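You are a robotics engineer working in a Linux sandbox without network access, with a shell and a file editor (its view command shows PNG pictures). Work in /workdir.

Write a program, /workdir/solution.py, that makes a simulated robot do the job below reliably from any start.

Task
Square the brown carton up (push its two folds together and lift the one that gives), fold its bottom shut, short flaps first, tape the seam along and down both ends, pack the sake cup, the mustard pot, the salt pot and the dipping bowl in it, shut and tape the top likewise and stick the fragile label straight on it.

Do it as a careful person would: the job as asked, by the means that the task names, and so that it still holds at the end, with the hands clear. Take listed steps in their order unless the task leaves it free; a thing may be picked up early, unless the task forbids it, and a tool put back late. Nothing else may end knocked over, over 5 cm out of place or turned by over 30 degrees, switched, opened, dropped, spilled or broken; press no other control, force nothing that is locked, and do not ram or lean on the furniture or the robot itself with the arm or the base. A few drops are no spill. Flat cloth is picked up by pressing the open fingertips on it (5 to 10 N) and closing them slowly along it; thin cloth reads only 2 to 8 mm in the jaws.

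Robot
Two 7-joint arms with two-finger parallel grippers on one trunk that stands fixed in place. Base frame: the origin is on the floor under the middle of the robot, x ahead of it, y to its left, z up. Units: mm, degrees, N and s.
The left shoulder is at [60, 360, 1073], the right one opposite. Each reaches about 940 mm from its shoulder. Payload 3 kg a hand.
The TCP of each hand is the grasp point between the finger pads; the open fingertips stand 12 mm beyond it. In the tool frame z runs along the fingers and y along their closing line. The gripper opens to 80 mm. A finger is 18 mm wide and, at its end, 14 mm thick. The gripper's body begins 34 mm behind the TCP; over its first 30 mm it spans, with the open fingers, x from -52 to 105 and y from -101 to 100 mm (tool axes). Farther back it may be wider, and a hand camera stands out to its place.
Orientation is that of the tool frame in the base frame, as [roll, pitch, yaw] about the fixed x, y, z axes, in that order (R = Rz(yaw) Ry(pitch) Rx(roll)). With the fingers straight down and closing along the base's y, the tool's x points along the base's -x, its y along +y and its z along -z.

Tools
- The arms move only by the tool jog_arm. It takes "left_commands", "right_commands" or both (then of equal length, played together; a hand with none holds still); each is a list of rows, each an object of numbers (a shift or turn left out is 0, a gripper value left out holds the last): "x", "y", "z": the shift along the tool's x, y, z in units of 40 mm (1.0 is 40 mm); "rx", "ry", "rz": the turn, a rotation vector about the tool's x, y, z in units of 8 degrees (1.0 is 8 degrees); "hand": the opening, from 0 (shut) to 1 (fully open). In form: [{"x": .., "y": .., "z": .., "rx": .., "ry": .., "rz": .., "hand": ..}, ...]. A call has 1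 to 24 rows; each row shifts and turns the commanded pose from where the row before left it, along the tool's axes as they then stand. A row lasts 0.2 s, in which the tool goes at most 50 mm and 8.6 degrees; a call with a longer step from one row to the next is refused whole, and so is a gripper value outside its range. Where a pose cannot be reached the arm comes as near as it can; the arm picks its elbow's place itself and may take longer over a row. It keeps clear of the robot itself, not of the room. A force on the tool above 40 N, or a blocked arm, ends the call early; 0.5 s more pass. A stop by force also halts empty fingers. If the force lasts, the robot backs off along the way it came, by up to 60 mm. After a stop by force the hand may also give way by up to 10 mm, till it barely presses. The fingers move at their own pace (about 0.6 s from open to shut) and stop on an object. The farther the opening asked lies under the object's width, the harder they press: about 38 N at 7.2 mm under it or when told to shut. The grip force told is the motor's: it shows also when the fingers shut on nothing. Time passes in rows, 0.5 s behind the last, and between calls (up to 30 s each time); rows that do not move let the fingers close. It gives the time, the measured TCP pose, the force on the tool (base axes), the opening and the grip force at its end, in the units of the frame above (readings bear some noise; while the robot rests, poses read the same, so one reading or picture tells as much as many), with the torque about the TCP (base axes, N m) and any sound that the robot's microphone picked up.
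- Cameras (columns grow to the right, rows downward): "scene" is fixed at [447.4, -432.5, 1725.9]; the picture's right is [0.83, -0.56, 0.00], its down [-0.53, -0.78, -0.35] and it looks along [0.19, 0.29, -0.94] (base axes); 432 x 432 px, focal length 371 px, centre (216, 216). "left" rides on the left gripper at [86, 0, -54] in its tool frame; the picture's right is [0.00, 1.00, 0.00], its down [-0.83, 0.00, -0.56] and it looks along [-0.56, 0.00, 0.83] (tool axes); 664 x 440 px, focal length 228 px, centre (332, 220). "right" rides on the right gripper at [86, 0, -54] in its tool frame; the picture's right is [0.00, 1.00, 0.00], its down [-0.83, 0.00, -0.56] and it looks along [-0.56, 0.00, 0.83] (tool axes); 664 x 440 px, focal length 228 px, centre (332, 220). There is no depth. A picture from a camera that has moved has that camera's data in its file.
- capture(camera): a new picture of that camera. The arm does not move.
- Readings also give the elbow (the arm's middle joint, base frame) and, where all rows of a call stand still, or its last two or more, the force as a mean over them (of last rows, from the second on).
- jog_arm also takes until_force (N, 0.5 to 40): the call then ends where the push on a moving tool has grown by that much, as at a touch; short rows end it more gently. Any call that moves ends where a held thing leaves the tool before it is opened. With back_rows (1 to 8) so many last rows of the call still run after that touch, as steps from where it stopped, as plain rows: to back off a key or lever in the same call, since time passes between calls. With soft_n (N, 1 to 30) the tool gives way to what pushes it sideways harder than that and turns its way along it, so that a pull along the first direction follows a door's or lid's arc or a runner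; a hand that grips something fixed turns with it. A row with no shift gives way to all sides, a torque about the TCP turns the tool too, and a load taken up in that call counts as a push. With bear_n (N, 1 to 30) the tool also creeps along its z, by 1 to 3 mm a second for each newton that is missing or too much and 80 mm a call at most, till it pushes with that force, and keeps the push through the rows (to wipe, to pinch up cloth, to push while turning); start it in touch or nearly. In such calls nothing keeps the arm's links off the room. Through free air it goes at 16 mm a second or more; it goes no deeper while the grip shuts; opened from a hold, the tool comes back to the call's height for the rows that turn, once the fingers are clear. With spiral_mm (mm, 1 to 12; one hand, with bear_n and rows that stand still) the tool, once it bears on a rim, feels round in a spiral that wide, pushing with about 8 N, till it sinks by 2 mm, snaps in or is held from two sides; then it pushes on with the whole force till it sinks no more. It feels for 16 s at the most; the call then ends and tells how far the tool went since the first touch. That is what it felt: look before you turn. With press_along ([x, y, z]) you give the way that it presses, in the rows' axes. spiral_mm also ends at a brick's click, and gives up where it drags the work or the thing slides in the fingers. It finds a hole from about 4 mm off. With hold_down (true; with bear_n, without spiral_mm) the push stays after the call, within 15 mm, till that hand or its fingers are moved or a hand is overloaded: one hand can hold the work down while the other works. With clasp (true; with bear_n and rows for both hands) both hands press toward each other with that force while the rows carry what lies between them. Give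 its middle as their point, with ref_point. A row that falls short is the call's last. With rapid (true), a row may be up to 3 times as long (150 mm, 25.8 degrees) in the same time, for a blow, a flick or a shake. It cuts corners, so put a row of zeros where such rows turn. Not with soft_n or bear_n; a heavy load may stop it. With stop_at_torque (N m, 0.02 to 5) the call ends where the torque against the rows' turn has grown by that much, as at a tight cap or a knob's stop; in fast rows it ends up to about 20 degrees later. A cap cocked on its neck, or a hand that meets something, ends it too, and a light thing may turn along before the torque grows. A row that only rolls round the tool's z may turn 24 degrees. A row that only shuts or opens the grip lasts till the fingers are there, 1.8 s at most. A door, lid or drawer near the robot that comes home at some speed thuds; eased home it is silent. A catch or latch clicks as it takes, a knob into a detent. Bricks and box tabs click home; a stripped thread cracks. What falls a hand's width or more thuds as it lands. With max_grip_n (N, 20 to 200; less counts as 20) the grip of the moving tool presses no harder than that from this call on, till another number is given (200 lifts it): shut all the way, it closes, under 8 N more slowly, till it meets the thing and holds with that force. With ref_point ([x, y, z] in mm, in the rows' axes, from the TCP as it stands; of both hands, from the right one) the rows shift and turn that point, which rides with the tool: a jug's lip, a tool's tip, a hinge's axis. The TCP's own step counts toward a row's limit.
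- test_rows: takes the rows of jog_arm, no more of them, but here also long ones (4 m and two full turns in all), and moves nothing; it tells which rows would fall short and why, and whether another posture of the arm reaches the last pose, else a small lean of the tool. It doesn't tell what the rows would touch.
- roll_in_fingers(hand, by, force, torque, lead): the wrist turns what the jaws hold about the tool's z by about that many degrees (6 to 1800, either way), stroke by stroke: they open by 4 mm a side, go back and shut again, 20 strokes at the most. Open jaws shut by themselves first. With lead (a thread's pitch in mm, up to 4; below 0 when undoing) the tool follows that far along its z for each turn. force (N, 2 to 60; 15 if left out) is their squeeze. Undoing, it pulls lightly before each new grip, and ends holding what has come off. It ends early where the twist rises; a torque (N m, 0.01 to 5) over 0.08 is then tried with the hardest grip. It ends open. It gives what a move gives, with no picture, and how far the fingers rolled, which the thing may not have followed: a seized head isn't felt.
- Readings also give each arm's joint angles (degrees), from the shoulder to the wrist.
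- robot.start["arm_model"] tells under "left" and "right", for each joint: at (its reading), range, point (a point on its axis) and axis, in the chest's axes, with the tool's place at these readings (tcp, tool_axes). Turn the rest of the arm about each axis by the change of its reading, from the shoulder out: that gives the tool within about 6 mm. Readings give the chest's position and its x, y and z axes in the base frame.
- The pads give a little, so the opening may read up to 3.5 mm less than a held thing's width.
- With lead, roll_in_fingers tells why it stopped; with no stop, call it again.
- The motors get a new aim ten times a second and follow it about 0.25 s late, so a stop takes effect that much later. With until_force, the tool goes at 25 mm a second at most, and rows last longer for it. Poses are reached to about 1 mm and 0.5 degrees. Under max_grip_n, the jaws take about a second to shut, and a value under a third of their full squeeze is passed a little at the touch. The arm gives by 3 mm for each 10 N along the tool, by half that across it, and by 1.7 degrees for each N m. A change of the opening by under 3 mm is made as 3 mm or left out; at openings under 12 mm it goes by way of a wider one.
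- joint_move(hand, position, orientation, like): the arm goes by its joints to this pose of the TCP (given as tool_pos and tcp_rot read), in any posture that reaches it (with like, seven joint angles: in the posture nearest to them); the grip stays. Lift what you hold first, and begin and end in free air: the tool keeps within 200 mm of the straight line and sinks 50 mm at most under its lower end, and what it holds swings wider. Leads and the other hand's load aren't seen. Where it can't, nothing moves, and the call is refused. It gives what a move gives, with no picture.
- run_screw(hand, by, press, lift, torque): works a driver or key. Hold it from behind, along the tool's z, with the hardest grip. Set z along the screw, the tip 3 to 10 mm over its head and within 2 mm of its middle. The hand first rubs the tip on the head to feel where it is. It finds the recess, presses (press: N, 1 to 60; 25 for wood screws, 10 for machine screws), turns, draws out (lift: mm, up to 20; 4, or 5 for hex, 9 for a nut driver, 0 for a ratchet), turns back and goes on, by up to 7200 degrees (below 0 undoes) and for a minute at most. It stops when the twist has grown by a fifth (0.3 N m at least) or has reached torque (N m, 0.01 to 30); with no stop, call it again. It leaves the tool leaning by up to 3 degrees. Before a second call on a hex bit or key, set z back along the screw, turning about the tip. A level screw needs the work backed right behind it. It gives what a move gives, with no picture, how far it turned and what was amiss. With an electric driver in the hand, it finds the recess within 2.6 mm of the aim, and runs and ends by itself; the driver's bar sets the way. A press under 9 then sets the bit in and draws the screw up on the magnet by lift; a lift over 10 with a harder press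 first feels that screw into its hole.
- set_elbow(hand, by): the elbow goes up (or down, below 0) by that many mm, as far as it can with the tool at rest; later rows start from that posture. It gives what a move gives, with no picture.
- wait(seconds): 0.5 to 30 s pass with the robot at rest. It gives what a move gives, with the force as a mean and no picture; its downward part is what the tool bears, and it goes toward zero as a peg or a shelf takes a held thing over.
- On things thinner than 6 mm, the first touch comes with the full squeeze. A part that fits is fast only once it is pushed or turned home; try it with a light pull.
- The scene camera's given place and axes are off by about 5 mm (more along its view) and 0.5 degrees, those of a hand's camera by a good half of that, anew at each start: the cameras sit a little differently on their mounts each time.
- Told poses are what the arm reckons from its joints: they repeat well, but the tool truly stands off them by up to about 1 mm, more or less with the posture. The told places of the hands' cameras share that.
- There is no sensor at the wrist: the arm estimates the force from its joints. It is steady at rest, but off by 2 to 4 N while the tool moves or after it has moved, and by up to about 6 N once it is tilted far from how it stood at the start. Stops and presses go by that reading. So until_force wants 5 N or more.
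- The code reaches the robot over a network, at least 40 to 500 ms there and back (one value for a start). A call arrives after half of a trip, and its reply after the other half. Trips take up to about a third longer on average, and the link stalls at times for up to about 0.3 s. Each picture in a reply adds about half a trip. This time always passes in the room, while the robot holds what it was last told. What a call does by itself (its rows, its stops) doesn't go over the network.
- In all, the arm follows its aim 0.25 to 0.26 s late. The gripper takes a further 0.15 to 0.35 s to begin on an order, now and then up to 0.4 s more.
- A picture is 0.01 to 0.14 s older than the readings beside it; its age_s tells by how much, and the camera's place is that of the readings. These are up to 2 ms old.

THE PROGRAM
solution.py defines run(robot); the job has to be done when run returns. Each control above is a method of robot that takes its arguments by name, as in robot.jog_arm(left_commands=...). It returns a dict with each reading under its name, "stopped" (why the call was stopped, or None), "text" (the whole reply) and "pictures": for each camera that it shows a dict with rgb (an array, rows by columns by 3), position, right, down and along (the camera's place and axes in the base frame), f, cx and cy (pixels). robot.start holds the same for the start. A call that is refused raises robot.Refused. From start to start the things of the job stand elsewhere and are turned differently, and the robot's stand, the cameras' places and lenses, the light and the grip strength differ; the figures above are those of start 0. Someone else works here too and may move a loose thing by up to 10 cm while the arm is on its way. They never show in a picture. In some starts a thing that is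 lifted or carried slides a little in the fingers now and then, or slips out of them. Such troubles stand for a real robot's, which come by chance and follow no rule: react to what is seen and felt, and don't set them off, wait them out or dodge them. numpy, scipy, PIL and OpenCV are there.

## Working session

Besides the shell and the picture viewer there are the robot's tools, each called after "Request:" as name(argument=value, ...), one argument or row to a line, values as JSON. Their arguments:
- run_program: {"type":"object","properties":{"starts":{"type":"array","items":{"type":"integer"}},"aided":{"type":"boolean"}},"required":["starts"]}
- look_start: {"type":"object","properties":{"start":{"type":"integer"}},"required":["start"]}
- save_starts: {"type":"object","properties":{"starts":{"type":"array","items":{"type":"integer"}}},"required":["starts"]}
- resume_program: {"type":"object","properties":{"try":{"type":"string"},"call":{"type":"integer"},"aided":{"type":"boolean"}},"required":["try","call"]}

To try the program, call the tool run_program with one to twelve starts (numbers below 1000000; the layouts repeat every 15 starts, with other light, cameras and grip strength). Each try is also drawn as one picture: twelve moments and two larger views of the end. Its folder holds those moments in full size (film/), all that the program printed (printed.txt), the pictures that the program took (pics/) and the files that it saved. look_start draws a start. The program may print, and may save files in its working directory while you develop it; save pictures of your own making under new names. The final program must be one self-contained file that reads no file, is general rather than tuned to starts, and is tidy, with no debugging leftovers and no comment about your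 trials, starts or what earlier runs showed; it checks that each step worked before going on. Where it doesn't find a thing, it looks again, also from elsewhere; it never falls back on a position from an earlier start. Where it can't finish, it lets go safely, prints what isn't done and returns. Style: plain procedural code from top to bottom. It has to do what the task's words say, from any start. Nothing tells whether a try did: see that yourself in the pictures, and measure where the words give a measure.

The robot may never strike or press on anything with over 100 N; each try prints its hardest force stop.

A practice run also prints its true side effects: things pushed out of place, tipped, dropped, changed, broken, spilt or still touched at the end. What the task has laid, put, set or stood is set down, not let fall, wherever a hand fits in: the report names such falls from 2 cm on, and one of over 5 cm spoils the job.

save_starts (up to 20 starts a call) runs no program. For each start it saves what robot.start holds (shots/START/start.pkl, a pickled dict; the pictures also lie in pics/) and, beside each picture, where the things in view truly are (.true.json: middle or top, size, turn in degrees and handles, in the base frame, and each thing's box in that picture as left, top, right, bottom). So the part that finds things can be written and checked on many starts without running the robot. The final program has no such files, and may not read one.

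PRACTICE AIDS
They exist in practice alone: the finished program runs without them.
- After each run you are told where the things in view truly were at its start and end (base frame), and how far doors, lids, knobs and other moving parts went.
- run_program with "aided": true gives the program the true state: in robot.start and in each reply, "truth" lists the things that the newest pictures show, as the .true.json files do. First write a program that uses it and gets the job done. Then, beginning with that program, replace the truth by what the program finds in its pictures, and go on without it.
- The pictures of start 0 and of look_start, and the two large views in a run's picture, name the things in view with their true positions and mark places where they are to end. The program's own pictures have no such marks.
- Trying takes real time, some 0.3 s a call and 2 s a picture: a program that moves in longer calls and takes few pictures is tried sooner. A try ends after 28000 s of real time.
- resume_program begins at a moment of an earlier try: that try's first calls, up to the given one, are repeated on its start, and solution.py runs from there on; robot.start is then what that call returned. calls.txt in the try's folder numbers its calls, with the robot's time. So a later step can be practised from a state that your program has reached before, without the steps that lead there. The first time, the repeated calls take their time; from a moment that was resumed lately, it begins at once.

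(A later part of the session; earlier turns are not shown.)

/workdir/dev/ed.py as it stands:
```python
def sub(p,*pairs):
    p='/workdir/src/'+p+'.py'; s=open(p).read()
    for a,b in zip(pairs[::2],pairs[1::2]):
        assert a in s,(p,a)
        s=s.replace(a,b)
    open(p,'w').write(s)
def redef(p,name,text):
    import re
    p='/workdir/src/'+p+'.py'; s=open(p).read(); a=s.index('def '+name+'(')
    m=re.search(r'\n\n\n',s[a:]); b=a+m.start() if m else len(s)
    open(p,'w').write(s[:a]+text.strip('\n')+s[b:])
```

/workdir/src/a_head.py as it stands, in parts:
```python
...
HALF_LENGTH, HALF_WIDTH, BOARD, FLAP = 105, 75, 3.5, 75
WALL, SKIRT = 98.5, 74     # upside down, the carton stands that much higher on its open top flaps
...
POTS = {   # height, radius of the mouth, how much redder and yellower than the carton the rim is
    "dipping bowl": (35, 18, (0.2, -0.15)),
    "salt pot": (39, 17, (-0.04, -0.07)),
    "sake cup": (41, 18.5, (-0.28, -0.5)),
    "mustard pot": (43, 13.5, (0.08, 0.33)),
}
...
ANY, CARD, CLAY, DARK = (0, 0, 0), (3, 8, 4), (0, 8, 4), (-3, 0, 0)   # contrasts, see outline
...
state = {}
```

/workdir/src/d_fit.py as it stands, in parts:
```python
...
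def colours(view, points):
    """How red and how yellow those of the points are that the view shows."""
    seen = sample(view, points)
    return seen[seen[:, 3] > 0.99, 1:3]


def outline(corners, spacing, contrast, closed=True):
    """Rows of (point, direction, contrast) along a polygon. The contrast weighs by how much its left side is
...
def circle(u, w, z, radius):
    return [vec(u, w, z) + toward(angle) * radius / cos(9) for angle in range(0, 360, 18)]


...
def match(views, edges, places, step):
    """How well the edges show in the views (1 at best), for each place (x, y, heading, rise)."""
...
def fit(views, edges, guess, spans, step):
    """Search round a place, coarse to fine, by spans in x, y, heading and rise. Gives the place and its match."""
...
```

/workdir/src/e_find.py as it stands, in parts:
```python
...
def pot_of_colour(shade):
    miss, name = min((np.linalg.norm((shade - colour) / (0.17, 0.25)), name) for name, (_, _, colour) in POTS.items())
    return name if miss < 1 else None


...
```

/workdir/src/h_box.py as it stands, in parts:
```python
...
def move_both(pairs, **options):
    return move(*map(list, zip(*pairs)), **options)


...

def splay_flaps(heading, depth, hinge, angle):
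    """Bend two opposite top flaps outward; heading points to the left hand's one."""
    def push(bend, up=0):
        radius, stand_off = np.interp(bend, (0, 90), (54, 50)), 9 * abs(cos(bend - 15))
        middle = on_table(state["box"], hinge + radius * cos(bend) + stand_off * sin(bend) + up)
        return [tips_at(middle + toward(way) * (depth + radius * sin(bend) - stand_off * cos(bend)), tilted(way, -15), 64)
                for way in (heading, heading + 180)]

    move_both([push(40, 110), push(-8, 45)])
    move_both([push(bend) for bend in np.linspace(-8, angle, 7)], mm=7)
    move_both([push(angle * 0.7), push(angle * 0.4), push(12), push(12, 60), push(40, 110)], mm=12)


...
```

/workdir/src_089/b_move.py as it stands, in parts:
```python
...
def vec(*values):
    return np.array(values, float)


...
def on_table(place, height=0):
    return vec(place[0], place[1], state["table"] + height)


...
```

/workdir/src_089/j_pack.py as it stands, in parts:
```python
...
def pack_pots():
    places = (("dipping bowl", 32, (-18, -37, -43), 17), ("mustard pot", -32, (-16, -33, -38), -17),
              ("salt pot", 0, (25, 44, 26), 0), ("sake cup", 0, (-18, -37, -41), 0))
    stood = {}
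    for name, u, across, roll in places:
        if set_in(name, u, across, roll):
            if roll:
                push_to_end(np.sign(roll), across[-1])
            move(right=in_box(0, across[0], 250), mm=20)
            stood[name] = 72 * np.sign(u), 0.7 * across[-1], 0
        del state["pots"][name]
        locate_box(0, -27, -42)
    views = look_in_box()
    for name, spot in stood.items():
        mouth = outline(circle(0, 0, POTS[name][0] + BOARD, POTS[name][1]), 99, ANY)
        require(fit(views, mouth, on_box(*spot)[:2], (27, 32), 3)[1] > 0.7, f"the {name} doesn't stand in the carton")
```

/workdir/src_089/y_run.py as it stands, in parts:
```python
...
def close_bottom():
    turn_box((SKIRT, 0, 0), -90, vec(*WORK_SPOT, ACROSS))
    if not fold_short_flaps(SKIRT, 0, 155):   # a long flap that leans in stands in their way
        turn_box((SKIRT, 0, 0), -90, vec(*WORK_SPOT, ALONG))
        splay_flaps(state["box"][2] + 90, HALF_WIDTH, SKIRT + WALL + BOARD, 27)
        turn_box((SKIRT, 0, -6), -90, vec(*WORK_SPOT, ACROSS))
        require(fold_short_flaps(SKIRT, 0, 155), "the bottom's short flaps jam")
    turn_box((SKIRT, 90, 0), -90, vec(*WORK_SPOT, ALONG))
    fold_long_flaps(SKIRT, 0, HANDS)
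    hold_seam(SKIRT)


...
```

```bash
cd /workdir; cat src/c_camera.py src/d_fit.py src/e_find.py src/f_survey.py
```

```text
# ---------------------------------------------------------------- cameras

def seated(picture, mount):
    """A camera's place and axes (right, down, along as columns), corrected by how it sits on its mount."""
    R = np.column_stack([picture["right"], picture["down"], picture["along"]])
    return picture["position"] + R @ mount[:3], R @ Rotation.from_rotvec(mount[3:], degrees=True).as_matrix()


def project(view, points):
    seen = (points - view["eye"]) @ view["axes"]
    depth = np.maximum(seen[..., 2:], 1e-3)
    return seen[..., :2] / depth * view["f"] + (view["cx"] - 0.5, view["cy"] - 0.5)


def sight_lines(view, pixels):
    """Unit vectors through pixels, in the camera's own axes."""
    lines = np.column_stack([(pixels - (view["cx"] - 0.5, view["cy"] - 0.5)) / view["f"], np.ones(len(pixels))])
    return lines / np.linalg.norm(lines, axis=1, keepdims=True)


def hide(view, corners):
    """Mark what lies behind a convex body as not seen."""
    outline = cv2.convexHull(np.clip(project(view, corners), -5000, 5000).astype(np.int32))
    cv2.fillConvexPoly(view["clear"], outline, 0)


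def make_view(hand, picture):
    view = dict(picture, hand=hand, clear=np.ones(picture["rgb"].shape[:2], np.uint8))
    view["eye"], view["axes"] = seated(picture, state["mount"].get(hand, np.zeros(6)))
    (tcp, R, _), gap, spare = measured(hand), width(hand) / 2, 2 if hand in state["mount"] else 9
    for side in (-1, 1):
        finger = [(x * (half + spare), side * (gap + y), z) for x in (-1, 1)
                  for half, thick, z in ((9, 15, 12 + spare), (12, 30, -40)) for y in (-spare, thick + spare)]
        hide(view, tcp + vec(*finger) @ R.T)
    hide(view, tcp + vec(*itertools.product((-30, 20), (-104, 104), (-34 + spare, -60))) @ R.T)
    return view


def look(hand):
    return make_view(hand, call("capture", camera=hand)["pictures"][hand])


def calibrate(views):
    """Find how both hand cameras sit on their mounts from features that several pictures share."""
    sift, pairs = cv2.SIFT_create(1500, contrastThreshold=0.008), []
    features = [sift.detectAndCompute(cv2.cvtColor(view["rgb"], cv2.COLOR_RGB2GRAY), view["clear"]) for view in views]
    for i, j in itertools.combinations(range(len(views)), 2):
        matches = [best for best, second in cv2.BFMatcher().knnMatch(features[i][1], features[j][1], k=2)
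                   if best.distance < 0.8 * second.distance]
        if matches:
            pairs.append((i, sight_lines(views[i], vec(*[features[i][0][m.queryIdx].pt for m in matches]) - 0.25),
                          j, sight_lines(views[j], vec(*[features[j][0][m.trainIdx].pt for m in matches]) - 0.25)))

    def crossings(mounts):
        """For each match, by how many pixels the sight lines miss each other, and at what height."""
        cameras = [seated(view, mounts.reshape(2, 6)[HANDS.index(view["hand"])]) for view in views]
        misses, heights = [], []
        for i, a, j, b in pairs:
            a, b, base = a @ cameras[i][1].T, b @ cameras[j][1].T, cameras[j][0] - cameras[i][0]
            normal = np.cross(a, b)
            size = np.linalg.norm(normal, axis=1) + 1e-9
            far_a, far_b = ((np.cross(base, line) * normal).sum(1) / size ** 2 for line in (b, a))
            misses.append(normal @ base / size / np.clip(np.hypot(far_a, far_b), 300, 2000) * views[i]["f"])
            heights.append(cameras[i][0][2] + far_a * a[:, 2])
        return np.concatenate(misses), np.concatenate(heights)

    mounts, spread = np.zeros(12), np.tile([3, 3, 5, 0.3, 0.3, 0.3], 2)
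    for slack in (4, 1.2, 0.4):
        good = abs(crossings(mounts)[0]) < 4 * slack
        mounts = least_squares(lambda m: np.r_[crossings(m)[0][good], 0.3 * m / spread], mounts,
                               loss="cauchy", f_scale=slack, x_scale=spread).x
    require(good.sum() > 150, "the hand cameras' pictures share too little to calibrate them")
    state["mount"] = dict(zip(HANDS, mounts.reshape(2, 6)))
    for view in views:
        view["eye"], view["axes"] = seated(view, state["mount"][view["hand"]])
    return crossings(mounts)[1][good]


# ---------------------------------------------------------------- fitting outlines to pictures

def shades(view, blur):
    """Per pixel: how light, how red and how yellow it is (all as logarithms), and whether it is clear."""
    if ("shades", blur) not in view:
        red, green, blue = np.log(cv2.GaussianBlur(view["rgb"].astype(np.float32), (0, 0), blur) + 20).transpose(2, 0, 1)
        view["shades", blur] = np.dstack([(red + green + blue) / 3, red - green, green - blue, view["clear"]])
    return view["shades", blur]


def sample(view, points, blur=0.7):
    pixels = np.clip(project(view, points), -9, 9999).astype(np.float32)
    values = cv2.remap(shades(view, blur), pixels.reshape(len(pixels), -1, 2), None, cv2.INTER_LINEAR)
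    return values.reshape(*points.shape[:-1], 4)


def colours(view, points):
    """How red and how yellow those of the points are that the view shows."""
    seen = sample(view, points)
    return seen[seen[:, 3] > 0.99, 1:3]


def outline(corners, spacing, contrast, closed=True):
    """Rows of (point, direction, contrast) along a polygon. The contrast weighs by how much its left side is
    lighter, redder and yellower than its right side; zeros stand for any difference."""
    corners, rows = vec(*corners), []
    for a, b in list(zip(corners, np.roll(corners, -1, 0)))[:None if closed else -1]:
        count = max(1, round(np.linalg.norm(b - a) / spacing))
        rows += [(*a + (b - a) * (k + 0.5) / count, *unit(b - a), *contrast) for k in range(count)]
    return vec(*rows)


def rectangle(u0, u1, w0, w1, z):
    return [(u0, w0, z), (u1, w0, z), (u1, w1, z), (u0, w1, z)]


def circle(u, w, z, radius):
    return [vec(u, w, z) + toward(angle) * radius / cos(9) for angle in range(0, 360, 18)]


def silhouette(view, place, corners, spacing, contrast):
    """The outline that a convex body at about this place shows to a camera."""
    pixels = project(view, vec(*[local(place, *corner) for corner in corners])).astype(np.float32)
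    return outline(vec(*corners)[cv2.convexHull(pixels, clockwise=True, returnPoints=False).ravel()], spacing, contrast)


def match(views, edges, places, step):
    """How well the edges show in the views (1 at best), for each place (x, y, heading, rise)."""
    R = Rotation.from_euler("z", places[:, 2:3], degrees=True).as_matrix().transpose(0, 2, 1).astype(np.float32)
    origins = (places[:, None, [0, 1, 3]] + Z * state["table"]).astype(np.float32)
    total = seen = 0
    for view, rows in zip(views, edges):
        points = origins + rows[:, :3].astype(np.float32) @ R
        left = np.cross(view["eye"].astype(np.float32) - points, rows[:, 3:6].astype(np.float32) @ R)
        left *= max(1.6, 0.7 * step) / np.sqrt((left * left).sum(-1, keepdims=True))
        inner, outer = (sample(view, points + side * left, 0.7 if step < 5 else 1.5) for side in (1, -1))
        change, clear = (inner - outer)[..., :3], inner[..., 3] * outer[..., 3] > 0.99
        strength = np.where(rows[:, 6:].any(1), (change * rows[:, 6:]).sum(-1), abs(change) @ vec(4, 8, 6))
        total, seen = total + (strength / np.hypot(strength, 1) * clear).sum(1), seen + clear.sum(1)
    return total / np.maximum(seen, 0.7 * np.sqrt(len(views)) * np.mean([len(rows) for rows in edges]))


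def fit(views, edges, guess, spans, step):
    """Search round a place, coarse to fine, by spans in x, y, heading and rise. Gives the place and its match."""
    edges = edges if isinstance(edges, list) else [edges] * len(views)
    best, spans = np.r_[guess, 0, 0][:4], np.r_[spans, 0, 0][:4]
    per_mm = vec(1, 1, np.degrees(1 / max(np.hypot(*rows[:, :2].T).mean() for rows in edges)), 1)
    while True:
        ranges = [np.arange(-n, n + 1) for n in np.ceil(spans / per_mm / step - 1e-6)]
        places = best + vec(*itertools.product(*ranges)) * per_mm * step
        scores = np.concatenate([match(views, edges, places[k:k + 2000], step) for k in range(0, len(places), 2000)])
        best = places[scores.argmax()]
        if step < 0.4:
            return best, scores.max()
        spans, step = (spans > 0) * per_mm * step, step / 2


# ---------------------------------------------------------------- finding things

def find_flat(views, guess, spans, rise):
    """The flat carton's middle and the heading from its left fold to its right one."""
    half = [(-181, 0, 6), (-181, -50, 6), (-177.5, -52, 7), (-177.5, -123, 7), (-33, -123, 12), (-28, -127, 13),
            (178, -127, 12), (178, -52, 12), (181.5, -50, 11), (181.5, 0, 11)]
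    corners = half + [(u, -w, z) for u, w, z in half[-2:0:-1]]
    place = fit(views, outline(corners, 70, CARD), guess, spans, 10)[0]
    place, score = fit(views, outline(corners, 15, CARD), place, (6, 6, 2, rise), 3)
    return place if score > 0.4 else None


def find_gun(views, guess, spans, side=1):
    """The gun's middle and the heading of its nose. Side is 1 where its red hub is up, -1 where its grey plate is,
    and 0 where it stands on its edge."""
    plate = [(u, w, 58) for u, w in ((-38, -24), (62, -24), (146, 42), (144, 53), (-38, 30))]
    rims = [[(36 + way * 53 * cos(a), way * 25, 57 + 53 * sin(a)) for a in range(0, 181, 18)] for way in (1, -1)]
    head = {1: outline(circle(36, 9.5, 54.5, 37), 99, RED), -1: outline(plate, 22, GREY),
            0: np.vstack([outline(rim, 99, CLAY, False) for rim in rims])}[side]
    w, middle = -17.25 * side, 29 if side else 19
    place = fit(views, np.vstack([head, outline(rectangle(-153, -28, w - 13, w + 13, middle + 6), 25, RED)]), guess, spans, 10)[0]
    handle = [corner for z in (-13, 13) for corner in rectangle(-153.5, -28, w - 10.75, w + 10.75, middle + z)]
    edges = [np.vstack([head, silhouette(view, place, handle, 15, RED)]) for view in views]
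    place, score = fit(views, edges, place, (4, 4, 4), 2)
    return place[:3] if score > (0.45 if side else 0.37) else None


def find_label(views, guess, spans, height=FEEDER):
    """The label's middle and the heading from its free end to its red band."""
    edges = np.vstack([outline(rectangle(-57, 57, -38, 38, height), 19, LIGHT), outline(rectangle(25, 52, -33, 33, height), 19, RED)])
    place, score = fit(views, edges, guess, spans, 8)
    return place[:3] if score > 0.48 else None


def pot_of_colour(shade):
    miss, name = min((np.linalg.norm((shade - colour) / (0.17, 0.25)), name) for name, (_, _, colour) in POTS.items())
    return name if miss < 1 else None


def find_pot(views, name, guess, spans):
    """A pot is a dark mouth in a rim of its own colour. Taken against the carton's, that holds in any light."""
    height, mouth, _ = POTS[name]
    edges, rim = outline(circle(0, 0, height, mouth), 99, DARK), vec(*circle(0, 0, height, mouth + 2.5))
    places = vec(*[(guess[0] + dx, guess[1] + dy, 0, 0) for dx in np.arange(-spans[0], spans[0] + 1, 4)
                   for dy in np.arange(-spans[1], spans[1] + 1, 4)])
    scores = match(views, [edges[::2]] * len(views), places, 4)
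    for _ in range(8):
        peak = places[scores.argmax()]
        scores[np.linalg.norm(places - peak, axis=1) < 25] = -1
        place, score = fit(views, edges, peak, (6, 6), 2)
        glaze = np.vstack([colours(view, rim + on_table(place)) - state["card"][view["hand"]] for view in views])
        if score > 0.55 and len(glaze) and pot_of_colour(np.median(glaze, 0)) == name:
            return place[:3]
    return None


def pot_edges(view, name, place, mouth, lean):
    """The sleeve's edges, the outline and the mouth of a pot at about this place that leans toward the heading mouth."""
    (height, radius, glaze), R, sight = POTS[name], turn(toward(mouth + 90), lean), unit(view["eye"] - on_table(place))
    profile = (-8.5, 26), (8.5, 26), (height / 2, radius), (height / 2, radius + 2.5), (-height / 2, 11), (7 - height / 2, 20)
    rings = [vec(*circle(0, 0, *ring)) @ R.T + Z * 27 for ring in profile]
    sleeve = np.vstack([outline(rings[0], 99, LIGHT), outline(rings[1], 99, (0, *10 * unit(vec(*glaze) - SLEEVE)))])
    edges = [sleeve[np.cross(sleeve[:, 3:6], R[:, 2]) @ sight > 0.2], silhouette(view, place, np.vstack(rings), 8, ANY)]
    return np.vstack(edges + [outline(rings[2], 99, DARK)] * int(R[:, 2] @ sight > 0.4))


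def find_fallen_pot(views, name, solids):
    """A pot that has rolled over shows as a ball where none of the solids is. Gives its place and its axis."""
    balls, fits = [], []
    for tile in itertools.product(range(570, 960, 40), np.arange(-200, state["rolls"][0] + 40, 40)):
        rings = [circle(0, 0, 0, 26) @ axes(view["eye"] - on_table(tile), X).T + Z * 24 for view in views]
        edges = [np.vstack([outline(ring, 99, contrast) for contrast in (CLAY, ANY, ANY)]) for ring in rings]
        places = vec(*[(tile[0] + dx, tile[1] + dy, 0, 0) for dx, dy in itertools.product(range(-20, 20, 2), repeat=2)])
        scores = match(views, edges, places, 6) * (gap_to(places + (0, 0, state["table"], 20), solids) > 0)
        balls.append((scores.max(), *places[scores.argmax(), :3]))
    for (_, *ball), mouth, lean in itertools.product(sorted(balls)[-3:], range(0, 360, 15), (52, 90, 126)):
        place, score = fit(views, [pot_edges(view, name, ball, mouth, lean) for view in views], ball, (9, 9), 3)
        fits.append((score, *place[:3], mouth, lean))
    score, *place, mouth, lean = max(fits)
    if score > 0.62:
        return vec(*place), turn(toward(mouth + 90), lean) @ Z
    score, *place = max(balls)   # upside down, it shows neither its mouth nor its glaze
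    return (vec(*place), -Z) if score > 0.53 else None


def find_rolls(views, left_of, right_of):
    """The y of both paper rolls' axes, which lie beyond these. If they don't show, they are taken to lie close by."""
    lowest, highest, edges = left_of + 40, right_of - 40 + ROLLS_APART, []
    middle = (lowest + highest) / 2
    for view in views:
        axis = vec(0, 0 if view["hand"] == "left" else -ROLLS_APART, ROLL_HEIGHT)
        sight = (view["eye"] - on_table((0, middle)) - axis) * (0, 1, 1)
        angle = np.degrees(np.arccos(ROLL_RADIUS / np.linalg.norm(sight)))
        flanks = [axis + turn(X, side * angle) @ unit(sight) * ROLL_RADIUS for side in (1, -1)]
        edges.append(np.vstack([outline([flank - X * 100, flank + X * 100], 15, ANY, False) for flank in flanks]))
    place, score = fit(views, edges, (800, middle), (0, abs(highest - middle)), 2)
    return (place[1], place[1] - ROLLS_APART) if score > 0.6 else (left_of + 80, right_of - 120)


def find_roll_front(views):
    """The x of the end plate that stands ahead of the left paper roll. If it doesn't show, the roll fills the bench."""
    arc = [Z * ROLL_HEIGHT + vec(20, ROLL_RADIUS * cos(angle), ROLL_RADIUS * sin(angle)) for angle in range(30, 151, 6)]
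    edges = np.vstack([outline(arc, 99, (2, 0, 4), False), outline(rectangle(0, 14, -60, 60, 91), 8, ANY)])
    place, score = fit(views, edges, (650, state["rolls"][0]), (100, 0), 2)
    return place[0] if score > 0.46 else 400


def box_faces(base, short, long, skew=0):
    """Walls and upper flaps of the standing carton, each as (corner, side, side). The flaps' angles count inward
    from upright; skew is by how much the corners are off square."""
    walls, flaps = [], []
    for heading in (0, 90, 180, 270):
        out, along, end = toward(heading), toward(heading + 90), heading % 180 == 0
        depth, half = (HALF_LENGTH, HALF_WIDTH) if end else (HALF_WIDTH, HALF_LENGTH)
        hinge, angle = (base + WALL, short) if end else (base + WALL + BOARD, long)
        walls.append((out * (depth + BOARD) - along * (half + BOARD), along * 2 * (half + BOARD), Z * hinge))
        flaps.append((out * (depth + 2) - along * (half - 2) + Z * (hinge + BOARD * sin(angle)), along * 2 * (half - 2),
                      (Z * cos(angle) - out * sin(angle)) * FLAP))
    return vec(*walls, *flaps) @ vec(X, toward(90 + skew), Z)


def unhidden(rows, view, place, faces):
    """Those rows of an outline that none of the faces hides from the camera."""
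    eye = turn(Z, -place[2]) @ (view["eye"] - on_table(place))
    keep = np.ones(len(rows), bool)
    for corner, a, b in faces:
        to_face = np.linalg.inv(np.column_stack([a, b, unit(np.cross(a, b))]))
        start, end = (rows[:, :3] - corner) @ to_face.T, to_face @ (eye - corner)
        crossing = (start + (end - start) * start[:, 2:] / (start[:, 2:] - end[2]))[:, :2]
        keep &= (start[:, 2] * np.sign(end[2]) > -1) | (abs(crossing - 0.5) > 0.505).any(1)
    return rows[keep]


def find_box(views, guess, spans, shape):
    def fit_faces(place, skew, with_flaps, spans, step):
        faces = box_faces(*shape, skew)
        rows = [outline([c + b, c, c + a], 20 if with_flaps else 10, ANY, False) for c, a, b in faces[:4]]
        if shape[2] == 90:
            rows.append(outline([(*c[:2], shape[0] + HEIGHT - 1) for c, _, _ in faces[:4]], 10, ANY))
        elif with_flaps:
            rows += [outline([c, c + b, c + a + b, c + a], 20, ANY, False) for c, a, b in faces[4:]]
        return fit(views, [unhidden(np.vstack(rows), view, place, faces) for view in views], place, spans, step)

    rough = fit_faces(guess, 0, True, spans, 4)[0]
    place, score = max((fit_faces(rough, skew, False, (3, 3, 1.5), 1.5) for skew in range(-5, 6)), key=lambda found: found[1])
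    return place[:3], score


def survey():
    """Look at the bench from several sides, calibrate the hand cameras and find the things of the job."""
    views = [make_view(hand, state["reading"]["pictures"][hand]) for hand in HANDS]
    stations = [((600, 180, 1100, 180, 12), (600, -350, 1100, 180, 12)),
                ((640, 90, 1040, 90, 10), (640, -260, 1040, 120, 10)),
                ((780, 160, 1060, 0, 30), (780, -380, 1060, 360, 30)),
                ((700, 250, 1010, 150, 30), (720, -480, 1010, 240, 30))]
    for offset in (vec(0, 0, 0), vec(-50, -60, 60)):
        for pair in stations:
            move(*[eye_at(station[:3] + offset, tilted(*station[3:])) for station in pair])
            views += [look(hand) for hand in HANDS]
        heights = calibrate(views)
        heights = heights[(heights > 550) & (heights < 900)]
        commonest = max(heights, key=lambda z: (abs(heights - z) < 3).sum())
        state["table"] = np.percentile(heights[abs(heights - commonest) < 16], 25)
        flat = find_flat(views[3::2], (740, -220, -90), (120, 300, 40), 12)
        if flat is None:
            continue
        state["table"] += flat[3]
        state["box"] = flat[:3]
        card = vec(*[local(flat, u, w, 12) for u in range(-150, 151, 30) for w in range(-100, 101, 25)])
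        state["card"] = {hand: np.median(np.vstack([colours(view, card) for view in views[k::2]]), 0) for k, hand in enumerate(HANDS)}
        state["gun"] = find_gun(views[3::2], (820, -540, 5), (170, 250, 55))
        state["label"] = find_label(views[2::2], (860, 180, 0), (110, 250, 45))
        state["pots"] = {name: find_pot(views[2:], name, (750, 100), (220, 400)) for name in POTS}
        if all(place is not None for place in (state["gun"], state["label"], *state["pots"].values())):
            leftmost = max(state["label"][1] + 35, *(place[1] for place in state["pots"].values()))
            state["rolls"], state["gun home"] = find_rolls(views, leftmost, state["gun"][1] - 50), state["gun"]
            state["roll front"] = find_roll_front(views[2::2])
            return
    raise RuntimeError("not all things of the job can be seen")


def station(hand, place):
    """A pose high beside the carton, from which the hand's camera sees it."""
    heading = 120 if hand == "left" else 240
    return drawn_in(hand, eye_at(on_table(place, 380) + toward(heading) * 280, tilted(heading, -8)))


def look_from_stations(place):
    move(*[station(hand, place) for hand in HANDS])
    for hand in HANDS:
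        unwind(hand)
    return [look(hand) for hand in HANDS]


def locate_box(base, short, long):
    """Look at the standing carton with both hands and note where it is."""
    for offset, spans, least in (((0, 0, 0), (16, 16, 7), 0.53), ((-40, 0, 0), (110, 110, 20), 0.45)):
        place, score = find_box(look_from_stations(state["box"] + offset), state["box"], spans, (base, short, long))
        if score > least:
            state["box"] = place
            return place
    raise RuntimeError("the carton doesn't stand as it should")


def on_box(u, w, z):
    return local(state["box"], u, w, z)
```

```bash
cd /workdir/dev; cat lg sh build | head -80; ls ../ | head -30; ls -d ../try* ../runs/* 2>/dev/null | tail -5
```

```text
#!/usr/bin/env python3
# lg run [from-pattern] [to-pattern]: compact log, only changed truth
import sys,glob,re,os
a=sys.argv[1:]+[None]*2; d=sorted(glob.glob(f'/workdir/runs/{a[0]}' if '_' in a[0] else f'/workdir/runs/{a[0]}*'))[-1]; on=a[1] is None; last={}; n=0
for l in open(d+'/log.txt'):
    l=l.rstrip(); on=on or bool(re.search(a[1],l))
    l=re.sub(r'stopped in row (\d+) \(.*as was asked; the commanded pose now lies on the row.s \w*',r'TOUCH\1',l); l=re.sub(r'; the commanded pose is now the \w+ ?o?n?e?|\(the readings are from after the stop\)|approached as far as the arm can: ','',l)
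    o=[];ch=False
    for t in l.split():
        m=re.match(r'(C\[|\w\w=)',t)
        if m:
            if last.get(m[1])==t: continue
            last[m[1]]=t; ch=True
        elif re.match(r'[a-z]{3,4}\[',t): ch=True
        o.append(t)
    l=' '.join(o)
    if not on: continue
    if not ch and (' cap ' in l or re.search(r'stand_aside|locate_box:|search_pots:',l)) and 'stop' not in l and 'reach' not in l: continue
    if os.environ.get('C') and not ch and re.match(r'\d',l) and not re.search('stop|reach|heard|TOUCH',l): continue
    print(l[:int(os.environ.get('W',150))]); n+=1
    if n>=int(os.environ.get('N',70)) or (a[2] and re.search(a[2],l)): break
#!/bin/bash
grep -E "$2" runs/$1*/log.txt -h | sed -E 's/ [a-z]{2}=-?[0-9]+//g; s/ C\[[^ ]*//; s/; the commanded.*(one|way)//; s/ (croc|leaf|feed|labe)\[[^ ]*//g; s/stopped in row ([0-9]+) \(.*as was asked/TOUCH\1/' | cut -c1-${W:-150} | head -${N:-60}
#!/usr/bin/env python3
"""build [from=RUN:stage[:first]] [last=stage] [only=a,b] [add=file]"""
import sys,glob,base64,pickle,py_compile
o=dict(a.split('=') for a in sys.argv[1:]); s=''.join(open(f).read() for f in sorted(glob.glob('/workdir/src/[a-y]_*.py')))
saved=first=None
if 'from' in o:
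    r,st,*f=o['from'].split(':'); first=f[0] if f else st; saved=[]
    for p in sorted(p for x in r.split(',') for p in glob.glob(f'/workdir/runs/{x}'+('' if '_' in x else '*')+f'/at_{st}.pkl')):
        b=open(p,'rb').read(); saved.append(base64.b64encode(b).decode()); print('resume',p.split('/')[-2],'call',pickle.loads(b)['n'])
if 'add' in o: s+=open('/workdir/dev/'+o['add']).read()
watch=[w for w in open('/workdir/dev/watch').read().split() if f'def {w}(' in s]
s+=f"\nSAVED={saved!r}\nFIRST={first!r}\nLAST={o.get('last')!r}\nONLY={o['only'].split(',') if 'only' in o else None!r}\nWATCH={watch!r}\n"+open('/workdir/dev/harness.py').read()
open('/workdir/solution.py','w').write(s); py_compile.compile('/workdir/solution.py',doraise=True); print('built',s.count('\n'))
__pycache__
dev
pics
runs
shots
solution.py
src
src_067
src_072
src_080
src_084
src_088
src_089
start0
v
../runs/090_start119
../runs/090_start120
../runs/090_start121
../runs/091_start113
../runs/092_start120
```

```bash
cd /workdir/dev; cat off.py ed.py ft.py; cat ../src/k_label.py
```

```text
import sys,glob,json,pickle,re,os
from PIL import Image
G=globals()
for f in sorted(glob.glob('/workdir/src/[a-y]_*.py')): exec(compile(open(f).read(),f,'exec'),G)
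state.update(table=740,mount={}); state['roll front']=640
np.set_printoptions(precision=2,suppress=True,linewidth=170)
def loadpic(p):
    d=json.load(open(p[:-4]+'.json')); d['rgb']=np.array(Image.open(p).convert('RGB')); return d
def loadview(p,w=80):
    d=loadpic(p); h='left' if 'left' in p else 'right'
    C=np.column_stack([d['right'],d['down'],d['along']]); M=np.column_stack([[0,1,0],[-.8267,0,-.5626],[-.5626,0,.8267]]); R=C@M.T
    state['reading']={h+'_tool_pos':d['position']-R@vec(86.5,0,-54.5),h+'_tcp_rot':Rotation.from_matrix(R).as_euler('xyz',degrees=True),h+'_width':w}
    return make_view(h,d)
def save(im,n='a'): Image.fromarray(im).save(f'/workdir/v/{n}.png')
import vis
def CV(v): return dict(v,position=v['eye'],right=v['axes'][:,0],down=v['axes'][:,1],along=v['axes'][:,2])
def layouts(): return pickle.load(open('/workdir/dev/lay.pkl','rb'))

def captures(run):
    """[(log line, picture path)] for a run of the harness."""
    caps=[l for l in open(run+'/log.txt') if re.match(r'\d+ \S+ cap ',l)]
    pics=sorted(p for p in glob.glob(run+'/pics/*.png') if not os.path.basename(p).startswith('000'))
    assert len(pics)==len(caps),(len(pics),len(caps))
    return list(zip(caps,pics))
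def sub(p,*pairs):
    p='/workdir/src/'+p+'.py'; s=open(p).read()
    for a,b in zip(pairs[::2],pairs[1::2]):
        assert a in s,(p,a)
        s=s.replace(a,b)
    open(p,'w').write(s)
def redef(p,name,text):
    import re
    p='/workdir/src/'+p+'.py'; s=open(p).read(); a=s.index('def '+name+'(')
    m=re.search(r'\n\n\n',s[a:]); b=a+m.start() if m else len(s)
    open(p,'w').write(s[:a]+text.strip('\n')+s[b:])
import pickle,glob,sys,collections,numpy as np
S=collections.defaultdict(list)
for run in sorted(glob.glob('/workdir/runs/'+sys.argv[1]+'*')):
    D=pickle.load(open(run+'/dev.pkl','rb'))
    for n,f,line,g,sc in D.get('fits',[]):
        if g!='find_fallen_pot' and f!='find_fallen_pot': S[f,line,g].append((round(sc,2),run.split('start')[1],n))
for k,v in sorted(S.items()): v.sort(); print(k,len(v),'med',v[len(v)//2][0],' '.join(f'{a}@{b}:{c}' for a,b,c in v[:5]))
# ---------------------------------------------------------------- the label

def label_pinch(point, heading, style, opening=None):
    """The left hand's pose with its fingertips at point, one over the other, pointing down toward heading. The style
    gives the camera's side (1 is left) and how far the wrist is swung to the right in the plane of the pads."""
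    side, swing = style
    R = turn(toward(heading + 90), -50) @ tilted(heading + 90 * side)
    return point - R[:, 2] * 12, turn(R[:, 1], side * swing) @ R, opening


def locate_label():
    for x, heading in ((720, 150), (660, 180)):
        view = look_from("left", on_table((x, state["label"][1]), 300), tilted(heading, 10))
        place = find_label([view], state["label"], (110, 110, 30))
        if place is not None:
            state["label"] = place
            return place
    raise RuntimeError("the label can't be seen on its feeder")


def peel_label(bite):
    """Pinch that much of the label's free end in a style that keeps clear of the paper roll, lift it off and tell the style."""
    def room(style):
        pose = label_pinch(local(place, -66, 0, FEEDER + 3), place[2], style, 36)
        return min(8, *gap_to(hand_balls("left", pose), fixtures()[3:]))

    place = locate_label()
    style = max(((1, 0), (1, 10), (-1, 0), (-1, 10), (-1, 20), (-1, 28)), key=room)
    travel("left", drawn_in("left", (local(place, -110, 0, 240), tilted(place[2] + 90 * style[0]), 36)), 240)
    unwind("left")   # turned first and tilted after, the wrist doesn't flip over
    travel("left", label_pinch(local(place, -72, 0, FEEDER + 12), place[2], style, 36), 240)
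    move(left=[label_pinch(local(place, u, 0, FEEDER + z), place[2], style) for u, z in ((-66, 3), (bite - 61, 3), (bite - 57, 8))], mm=5)
    shut("left", 20)
    move(left=label_pinch(local(place, -90, 0, 150), place[2], style), mm=4)
    move(left=label_pinch(local(place, -110, 0, 240), place[2], style), mm=15)
    return style


def lay_label(style):
    """Touch the carton with the label's far edge and lower the rest about it. The glue clings to the fingers,
    so the right hand holds the label down while they draw off."""
    heading = state["box"][2]
    arc = [label_pinch(on_box(57 - 100 * cos(a), LABEL_ASIDE, HEIGHT + 100 * sin(a)), heading, style)
           for a in np.linspace(55, 15 + 0.3 * style[1], 5)]
    press = tips_at(on_box(46, LABEL_ASIDE, HEIGHT - 3), tilted(heading - 70, -35), 12, edge=9)
    move(left=shifted(arc[0], Z * 40), mm=20)
    move(left=arc[0], mm=8)
    move(left=arc[1:], mm=4)
    travel("right", shifted(press, toward(heading - 70) * 120 + Z * 70), 260)
    move(right=shifted(press, Z * 14), mm=15)
    move(right=press, mm=3)
    let_go("left", 13)
    move(left=shifted(aim("left"), Z * 14 - toward(heading) * 30), mm=3)
    move(left=shifted(aim("left"), Z * 60 - toward(heading) * 30, 80), mm=8)
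    move(right=shifted(press, toward(heading - 70) * 20 + Z * 70), mm=10)


def label_on_box():
    return find_label(look_from_stations(state["box"]), (*on_box(0, LABEL_ASIDE, 0)[:2], state["box"][2]), (40, 40, 30), HEIGHT)


def stick_label():
    stand_aside("right")
    for bite in (16, 18, 20, 17):
        try:
            lay_label(peel_label(bite))
        except Slip:
            move(left=lifted(aim("left"), 80, 36), mm=8)
        place = label_on_box()
        if place is not None:
            break
    require(place is not None, "the label didn't get onto the carton")
    dabs = [tips_at(local(place, u, w, HEIGHT + z), tilted(place[2] + 180), 24)
            for w, direction in ((-8, 1), (8, -1)) for u in np.linspace(48, -48, 7)[::direction] for z in (7, -3, -3, -3, 7)]
    travel("right", shifted(dabs[0], Z * 25), 200)
    move(right=dabs, mm=5)
    move(right=shifted(dabs[-1], Z * 80), mm=20)
    place = label_on_box()
    require(place is not None and abs(place[2] - state["box"][2]) < 5, "the label isn't straight")
```

```bash
cd /workdir; for s in 113 115 121; do echo == $s; W=210 N=28 dev/sh 090_start$s "left the tool|reach|meet|joint 7|drag|recover_gun|Stopped|find_gun"; done; cat dev/harness.py
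```

```text
== 113
   find_gun [] -> [ 782.3 -591.    34.5]
27 drag:8 R[0,0,0]w40 
28 drag:9 R[0,-1,-1]w40 TOUCH16; the commanded pose now lies on the row's li
29 drag:10 R[3,-4,4]w40 
30 drag:11 R[1,-1,-1]w40 
35 drag:8 R[-1,0,0]w40 
36 drag:9 R[-1,-1,1]w40 TOUCH14; the commanded pose now lies on the row's li
37 drag:10 R[2,-3,4]w40 
38 drag:11 R[0,-1,-1]w40 
   find_gun [] -> [ 781.9 -590.4   34.2]
   find_gun [] -> [ 781.6 -592.5   34.7]
433 lay_strip:12 R[0,1,-1]w0 heard: thud stopped in row 24 (right hand): the held thing left the tool
434 recover_gun:2 R[0,1,-1]w56 
   find_gun [] -> None
   find_gun [] -> [ 951.6 -362.8  -37.5]
443 drag:8 R[0,1,-1]w40 
444 drag:8 R[0,-1,0]w40 right hand out of reach, approached as far as the arm can: row 11 (row 11: joint 7 at its end (1 is at the shoulder); short by 33. gun[958,-355,768]/-40t174
run:1797 tape_top:1686 tape_seam:1485 recover_gun:1321 drag:742 travel:721 go:718 move_one:218 move:1771 move:209
== 115
   find_gun [] -> [ 757.1 -631.3   33.7]
51 drag:8 R[-1,1,0]w40 
52 drag:9 R[0,1,0]w40 TOUCH14; the commanded pose now lies on the row's li
53 drag:10 R[3,-1,6]w40 
54 drag:11 R[-1,0,-1]w40 
   find_gun [] -> [ 755.4 -629.9   33.4]
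122 drag:8 R[-1,1,0]w40 
123 drag:9 R[-1,1,-1]w40 TOUCH20; the commanded pose now lies on the row's li
124 drag:10 R[0,-2,6]w40  gun[757,-599,769]/33
125 drag:11 R[-1,-1,-1]w40 
   find_gun [] -> [ 756.7 -598.9   33.6]
134 lay_strip:5 R[-1,1,0]w0 heard: thud stopped in row 14 (right hand): the held thing left the tool
135 recover_gun:2 R[-1,1,0]w56 
   find_gun [] -> None
   find_gun [] -> [ 870.5 -262.8   75.9]
147 right_gun:8 R[0,-1,-2]w0 stopped in row 16 (right hand): the held thing left the tool
   find_gun [] -> None
   find_gun [] -> None
   find_gun [] -> [ 723.4 -467.9 -113.2]
156 drag:8 R[0,0,0]w40 
157 drag:9 R[0,0,0]w40 
158 drag:11 R[0,0,-2]w40 
   find_gun [] -> None
   find_gun [] -> [ 798.2 -307.1   65.2]
   find_gun [] -> [ 696.8 -503.1    0.8]
   find_gun [] -> [ 696.9 -502.2    1. ]
242 lay_strip:12 R[-1,-1,1]w0 heard: thud stopped in row 5 (right hand): the held thing left the tool gun[789,-496,769]/-37
243 recover_gun:2 R[-1,-1,1]w56 
== 121
   find_gun [] -> [ 855.2 -585.8  -13.5]
   find_gun [] -> [ 855.1 -585.8  -13.7]
156 lay_strip:12 R[0,2,1]w0 heard: thud stopped in row 22 (right hand): the held thing left the tool
157 recover_gun:2 R[1,2,2]w56 
   find_gun [] -> None
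   find_gun [] -> None
   find_gun [] -> [ 998.3 -178.4  111.1]
166 drag:8 R[-1,1,0]w40 
167 drag:8 R[1,0,2]w40 right hand out of reach, approached as far as the arm can: row 6 (row 6: the arm would meet the other arm; short by 8.0 mm and 7.0
168 drag:8 R[1,0,2]w40 right hand out of reach, approached as far as the arm can: row 1 (row 1: the arm would meet the other arm; short by 8.0 mm and 7.0
169 drag:8 R[1,0,2]w40 right hand out of reach, approached as far as the arm can: row 1 (row 1: the arm would meet the other arm; short by 8.0 mm and 7.0
170 drag:8 R[1,0,2]w40 right hand out of reach, approached as far as the arm can: row 1 (row 1: the arm would meet the other arm; short by 8.0 mm and 7.0
171 drag:8 R[1,0,2]w40 right hand out of reach, approached as far as the arm can: row 1 (row 1: the arm would meet the other arm; short by 8.0 mm and 7.0
172 drag:8 R[1,0,2]w40 right hand out of reach, approached as far as the arm can: row 2 (row 2: the arm would meet the other arm; short by 8.0 mm and 7.0
173 drag:8 R[1,0,2]w40 right hand out of reach, approached as far as the arm can: row 1 (row 1: the arm would meet the other arm; short by 8.0 mm and 7.0
174 drag:8 R[1,0,2]w40 right hand out of reach, approached as far as the arm can: row 1 (row 1: the arm would meet the other arm; short by 8.0 mm and 7.0
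175 drag:8 R[1,0,2]w40 right hand out of reach, approached as far as the arm can: row 1 (row 1: the arm would meet the other arm; short by 8.0 mm and 7.0
176 drag:8 R[1,0,2]w40 right hand out of reach, approached as far as the arm can: row 1 (row 1: the arm would meet the other arm; short by 8.0 mm and 7.0
run:1797 tape_bottom:1666 tape_seam:1485 recover_gun:1321 drag:742 travel:726 go:718 move_one:218 move:1771 move:211 move:1771 move:211 move:1771 move:211 move:1771 move:211 move:1771 move:209


# ================================================================ development harness
import pickle, base64, sys, traceback
D={'n':0,'T':{},'log':[],'views':[]}
def _truth():
    T=D['T']; seen=D.get('seen',()); s=''
    for n,t in sorted(T.items()):
        if n not in seen: continue
        if n=='brown carton': s+=f" C{[int(a) for a in t['centre']]}/{t['yaw']:.0f}/{t['tilt']}".replace(', ',',')
        elif n.startswith('brown carton'):
            if 'now' in t and abs(t['now'])>1.5 and not ('bottom' in n and abs(t['now']-90)<1) and n[13:] not in('back wall','right wall'): s+=' '+''.join(w[0] for w in n.split()[2:4])+f"={t['now']:.0f}"
        elif 'centre' in t:
            k=(tuple(t['centre']),t.get('tilt'))
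            if D.get('last',{}).get(n)!=k: s+=f" {n.split()[-1 if 'pot' not in n else 0][:4]}{[int(a) for a in t['centre']]}".replace(', ',',')+(f"/{t['yaw']:.0f}" if n not in POTS else '')+(f"t{t['tilt']}" if t.get('tilt') else '')
            D.setdefault('last',{})[n]=k
    return s
def _true_box():
    T=D['T']; c=T['brown carton']; yaw=(c['yaw']+135)%180-135
    for a,b in (('brown carton','brown carton back wall'),('brown carton left wall','brown carton right wall')):
        if a in D['seen2'] and b in D['seen2']: return vec(*(vec(*T[a]['centre'])+T[b]['centre'])[:2]/2,yaw)
def say(*a): D['log'].append(' '.join(str(x) for x in a)); open('log.txt','a').write(D['log'][-1]+'\n')
_call=call
def call(name,**kw):
    r=_call(name,**kw); D['n']+=1
    tr=[t for t in r.get('truth',[]) or [] if isinstance(t,dict)]
    for t in tr: D['T'][t['name']]=t
    D['seen2']=set(D.get('seen',()))|{t['name'] for t in tr}; D['seen']={t['name'] for t in tr}
    f=sys._getframe(1)
    while f.f_code.co_name in ('move','<dictcomp>','move_one','move_both','travel','go','look','<listcomp>','shut','let_go'): f=f.f_back
    s=f"{D['n']} {f.f_code.co_name}:{f.f_lineno-f.f_code.co_firstlineno}"
    if name=='capture': s+=' cap '+kw['camera']
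    else:
        for h in HANDS:
            if h+'_commands' in kw or name!='jog_arm': s+=f" {h[0].upper()}{np.round(force(h)).astype(int).tolist()}w{width(h):.0f}".replace(', ',',')
        s+=' '+' '.join(l[:130] for l in r['text'].split('\n') if not (l.startswith(('time_s','left_','right_','chest','stops so')) or 'joints allow' in l or 'picture' in l))
        D.setdefault('q',[]).append((D['n'],f.f_code.co_name,*[state['reading'][h+'_joint angles'] for h in HANDS],*[width(h) for h in HANDS]))
    for h in HANDS:
        p,R,_=measured(h); rel=None
        if state['reading'][h+'_grasp_force']>8:
            for t in tr:
                if 'carton' not in t['name'] and 'feeder' not in t['name'] and 'centre' in t and np.linalg.norm(t['centre']-p)<(25 if t['name'] in POTS else 70):
                    rel=R.T@(t['centre']-p); old=D.get('rel'+h)
                    if old is not None and np.linalg.norm(rel-old)>2.2: s+=f" SLID {t['name']} {rel-old} stop"
        if rel is not None or state['reading'][h+'_grasp_force']<8: D['rel'+h]=rel
    say(s+_truth()); return r
_move=move
def move(left=None,right=None,**k):
    r=_move(left,right,**k)
    for h,w in zip(HANDS,(left,right)):
        e=measured(h)[0]-aim(h)[0]
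        if w is not None and np.linalg.norm(e)>2.5: say(f"   OFF {h} {e}")
    return r
def _wrap(name):
    g=globals()[name]
    def w(*a,**k):
        r=g(*a,**k); s=f"   {name} {[x for x in a if isinstance(x,str)]} -> {r}"
        if name=='find_box' and 'brown carton' in D['T']: s+=f" true {_true_box()}"
        say(s.replace('array','').replace('np.float64','').replace('np.float32','')); return r
    globals()[name]=w
_fit=fit
def fit(*a,**k):
    r=_fit(*a,**k); D.setdefault('fits',[]).append((D['n'],sys._getframe(1).f_code.co_name,sys._getframe(1).f_lineno,sys._getframe(2).f_code.co_name,float(r[1]))); return r
np.set_printoptions(precision=1,suppress=True,linewidth=200)
for _n in WATCH: _wrap(_n)
def run(robot):
    import time; say('t0',time.time())
    state.update(robot=robot,reading=robot.start,heard='',mount={}); state['taken at']={}; state['shifted']=[]
    state['aim']={h:measured(h) for h in HANDS}
    if SAVED: d=min((pickle.loads(base64.b64decode(x)) for x in SAVED),key=lambda d:sum(np.linalg.norm(d.get('now',d['aim'])[h][0]-measured(h)[0])*(1 if h=='right' or 'now' in d else .1) for h in HANDS)); say('picked',d['n']); D['n']=d.pop('n'); state.update(d)
    names=[s.__name__ for s in STEPS]
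    try:
        for n in (ONLY or names[names.index(FIRST or names[0]):names.index(LAST or names[-1])+1]):
            pickle.dump(dict({k:v for k,v in state.items() if k not in('robot','reading')},n=D['n'],now={h:measured(h) for h in HANDS}),open(f'at_{n}.pkl','wb'))
            say('==',n,D['n']); globals()[n]()
        pickle.dump(dict({k:v for k,v in state.items() if k not in('robot','reading')},n=D['n'],now={h:measured(h) for h in HANDS}),open(f'at_end.pkl','wb'))
        print('OK to',n,D['n'])
    except Exception as e:
        print('FAILED in',n,D['n'],repr(e)[:200]); say(' '.join(f'{f.name}:{f.lineno}' for f in traceback.extract_tb(e.__traceback__)))
        for c in ('left','right','scene'): call('capture',camera=c)
    pickle.dump(D,open('dev.pkl','wb'))
```

```bash
cd /workdir; cp -r src src_090; cd dev; cat > e1.py <<'EOF'
from ed import *
redef('e_find','find_pot','''
def find_pot(views, name, guess, spans):
    """A pot is a dark mouth in a rim of its own colour. Taken against the carton's, that holds in any light."""
    def mouth(pot, wider=0):
        return circle(0, 0, POTS[pot][0], POTS[pot][1] + wider)

    def likeness(pot, peak):
        place, score = fit(views, outline(mouth(pot), 99, DARK), peak, (10, 10), 2)
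        glaze = np.vstack([colours(view, mouth(pot, 2.5) + on_table(place)) - state["card"][view["hand"]] for view in views])
        return score if len(glaze) and pot_of_colour(np.median(glaze, 0)) == pot else 0, pot, *place[:3]

    places = vec(*[(guess[0] + dx, guess[1] + dy, 0, 0) for dx in np.arange(-spans[0], spans[0] + 1, 4)
                   for dy in np.arange(-spans[1], spans[1] + 1, 4)])
    scores, found = match(views, [outline(mouth(name), 99, DARK)[::2]] * len(views), places, 4), []
    for _ in range(8):
        peak = places[scores.argmax()]
        scores[np.linalg.norm(places - peak, axis=1) < 25] = -1
        found.append(max(likeness(pot, peak) for pot in POTS))
    return next((vec(*place) for score, pot, *place in sorted(found, reverse=True) if pot == name and score > 0.55), None)
''')
sub('j_pack','''("salt pot", 0, (25, 44, 26), 0), ("sake cup", 0, (-18, -37, -41), 0))''','''("salt pot", 0, (-18, -37, -41), 0), ("sake cup", 0, (25, 44, 26), 0))''')
sub('h_box','''    move_both([push(40, 110), push(-8, 45)])
    move_both([push(bend) for bend in np.linspace(-8, angle, 7)], mm=7)''','''    move_both([push(40, 110), push(start, 45)])
    move_both([push(bend) for bend in np.linspace(start, angle, 7)], mm=7)''',
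'def splay_flaps(heading, depth, hinge, angle):','def splay_flaps(heading, depth, hinge, angle, start=-8):')
sub('y_run','SKIRT + WALL + BOARD, 27)','SKIRT + WALL + BOARD, 27, -16)')
EOF
python3 e1.py; ls *.py | tr '\n' ' '; grep -l find_pot *.py | tr '\n' ' '; cat watch
```

```text
bs.py col.py col2.py col3.py cs.py cs2.py cs3.py dg.py dr.py e1.py e10.py e11.py e12.py e13.py e14.py e15.py e16.py e17.py e18.py e19.py e2.py e20.py e21.py e22.py e23.py e24.py e25.py e26.py e27.py e28.py e29.py e3.py e30.py e31.py e4.py e5.py e6.py e7.py e8.py e9.py ed.py fp.py fp2.py fp3.py fp4.py fp5.py fp6.py ft.py gd.py gp.py gp2.py gp3.py gs.py harness.py hs.py ib.py jm.py k2.py kin.py lay.py lb.py lb2.py lb3.py lb4.py lib0.py mh.py mont.py mover.py ob.py off.py ot.py plan.py pq.py pq2.py pq3.py q6.py q7.py re1.py re2.py re3.py re4.py rs.py s1.py sl.py sl2.py su.py t.py tail0.py tip.py tov.py tp2.py ug.py vis.py x1.py x2.py x3.py x_flip.py x_g2.py x_gun.py x_tip.py x_tip2.py col2.py e1.py gs.py rs.py find_box find_flat find_gun find_pot find_label feel_table pick_pot taped begin_strip feel_wall
 hook_pot
find_fallen_pot right_pot right_gun
find_roll_front
find_upright_gun away_from_edge
```

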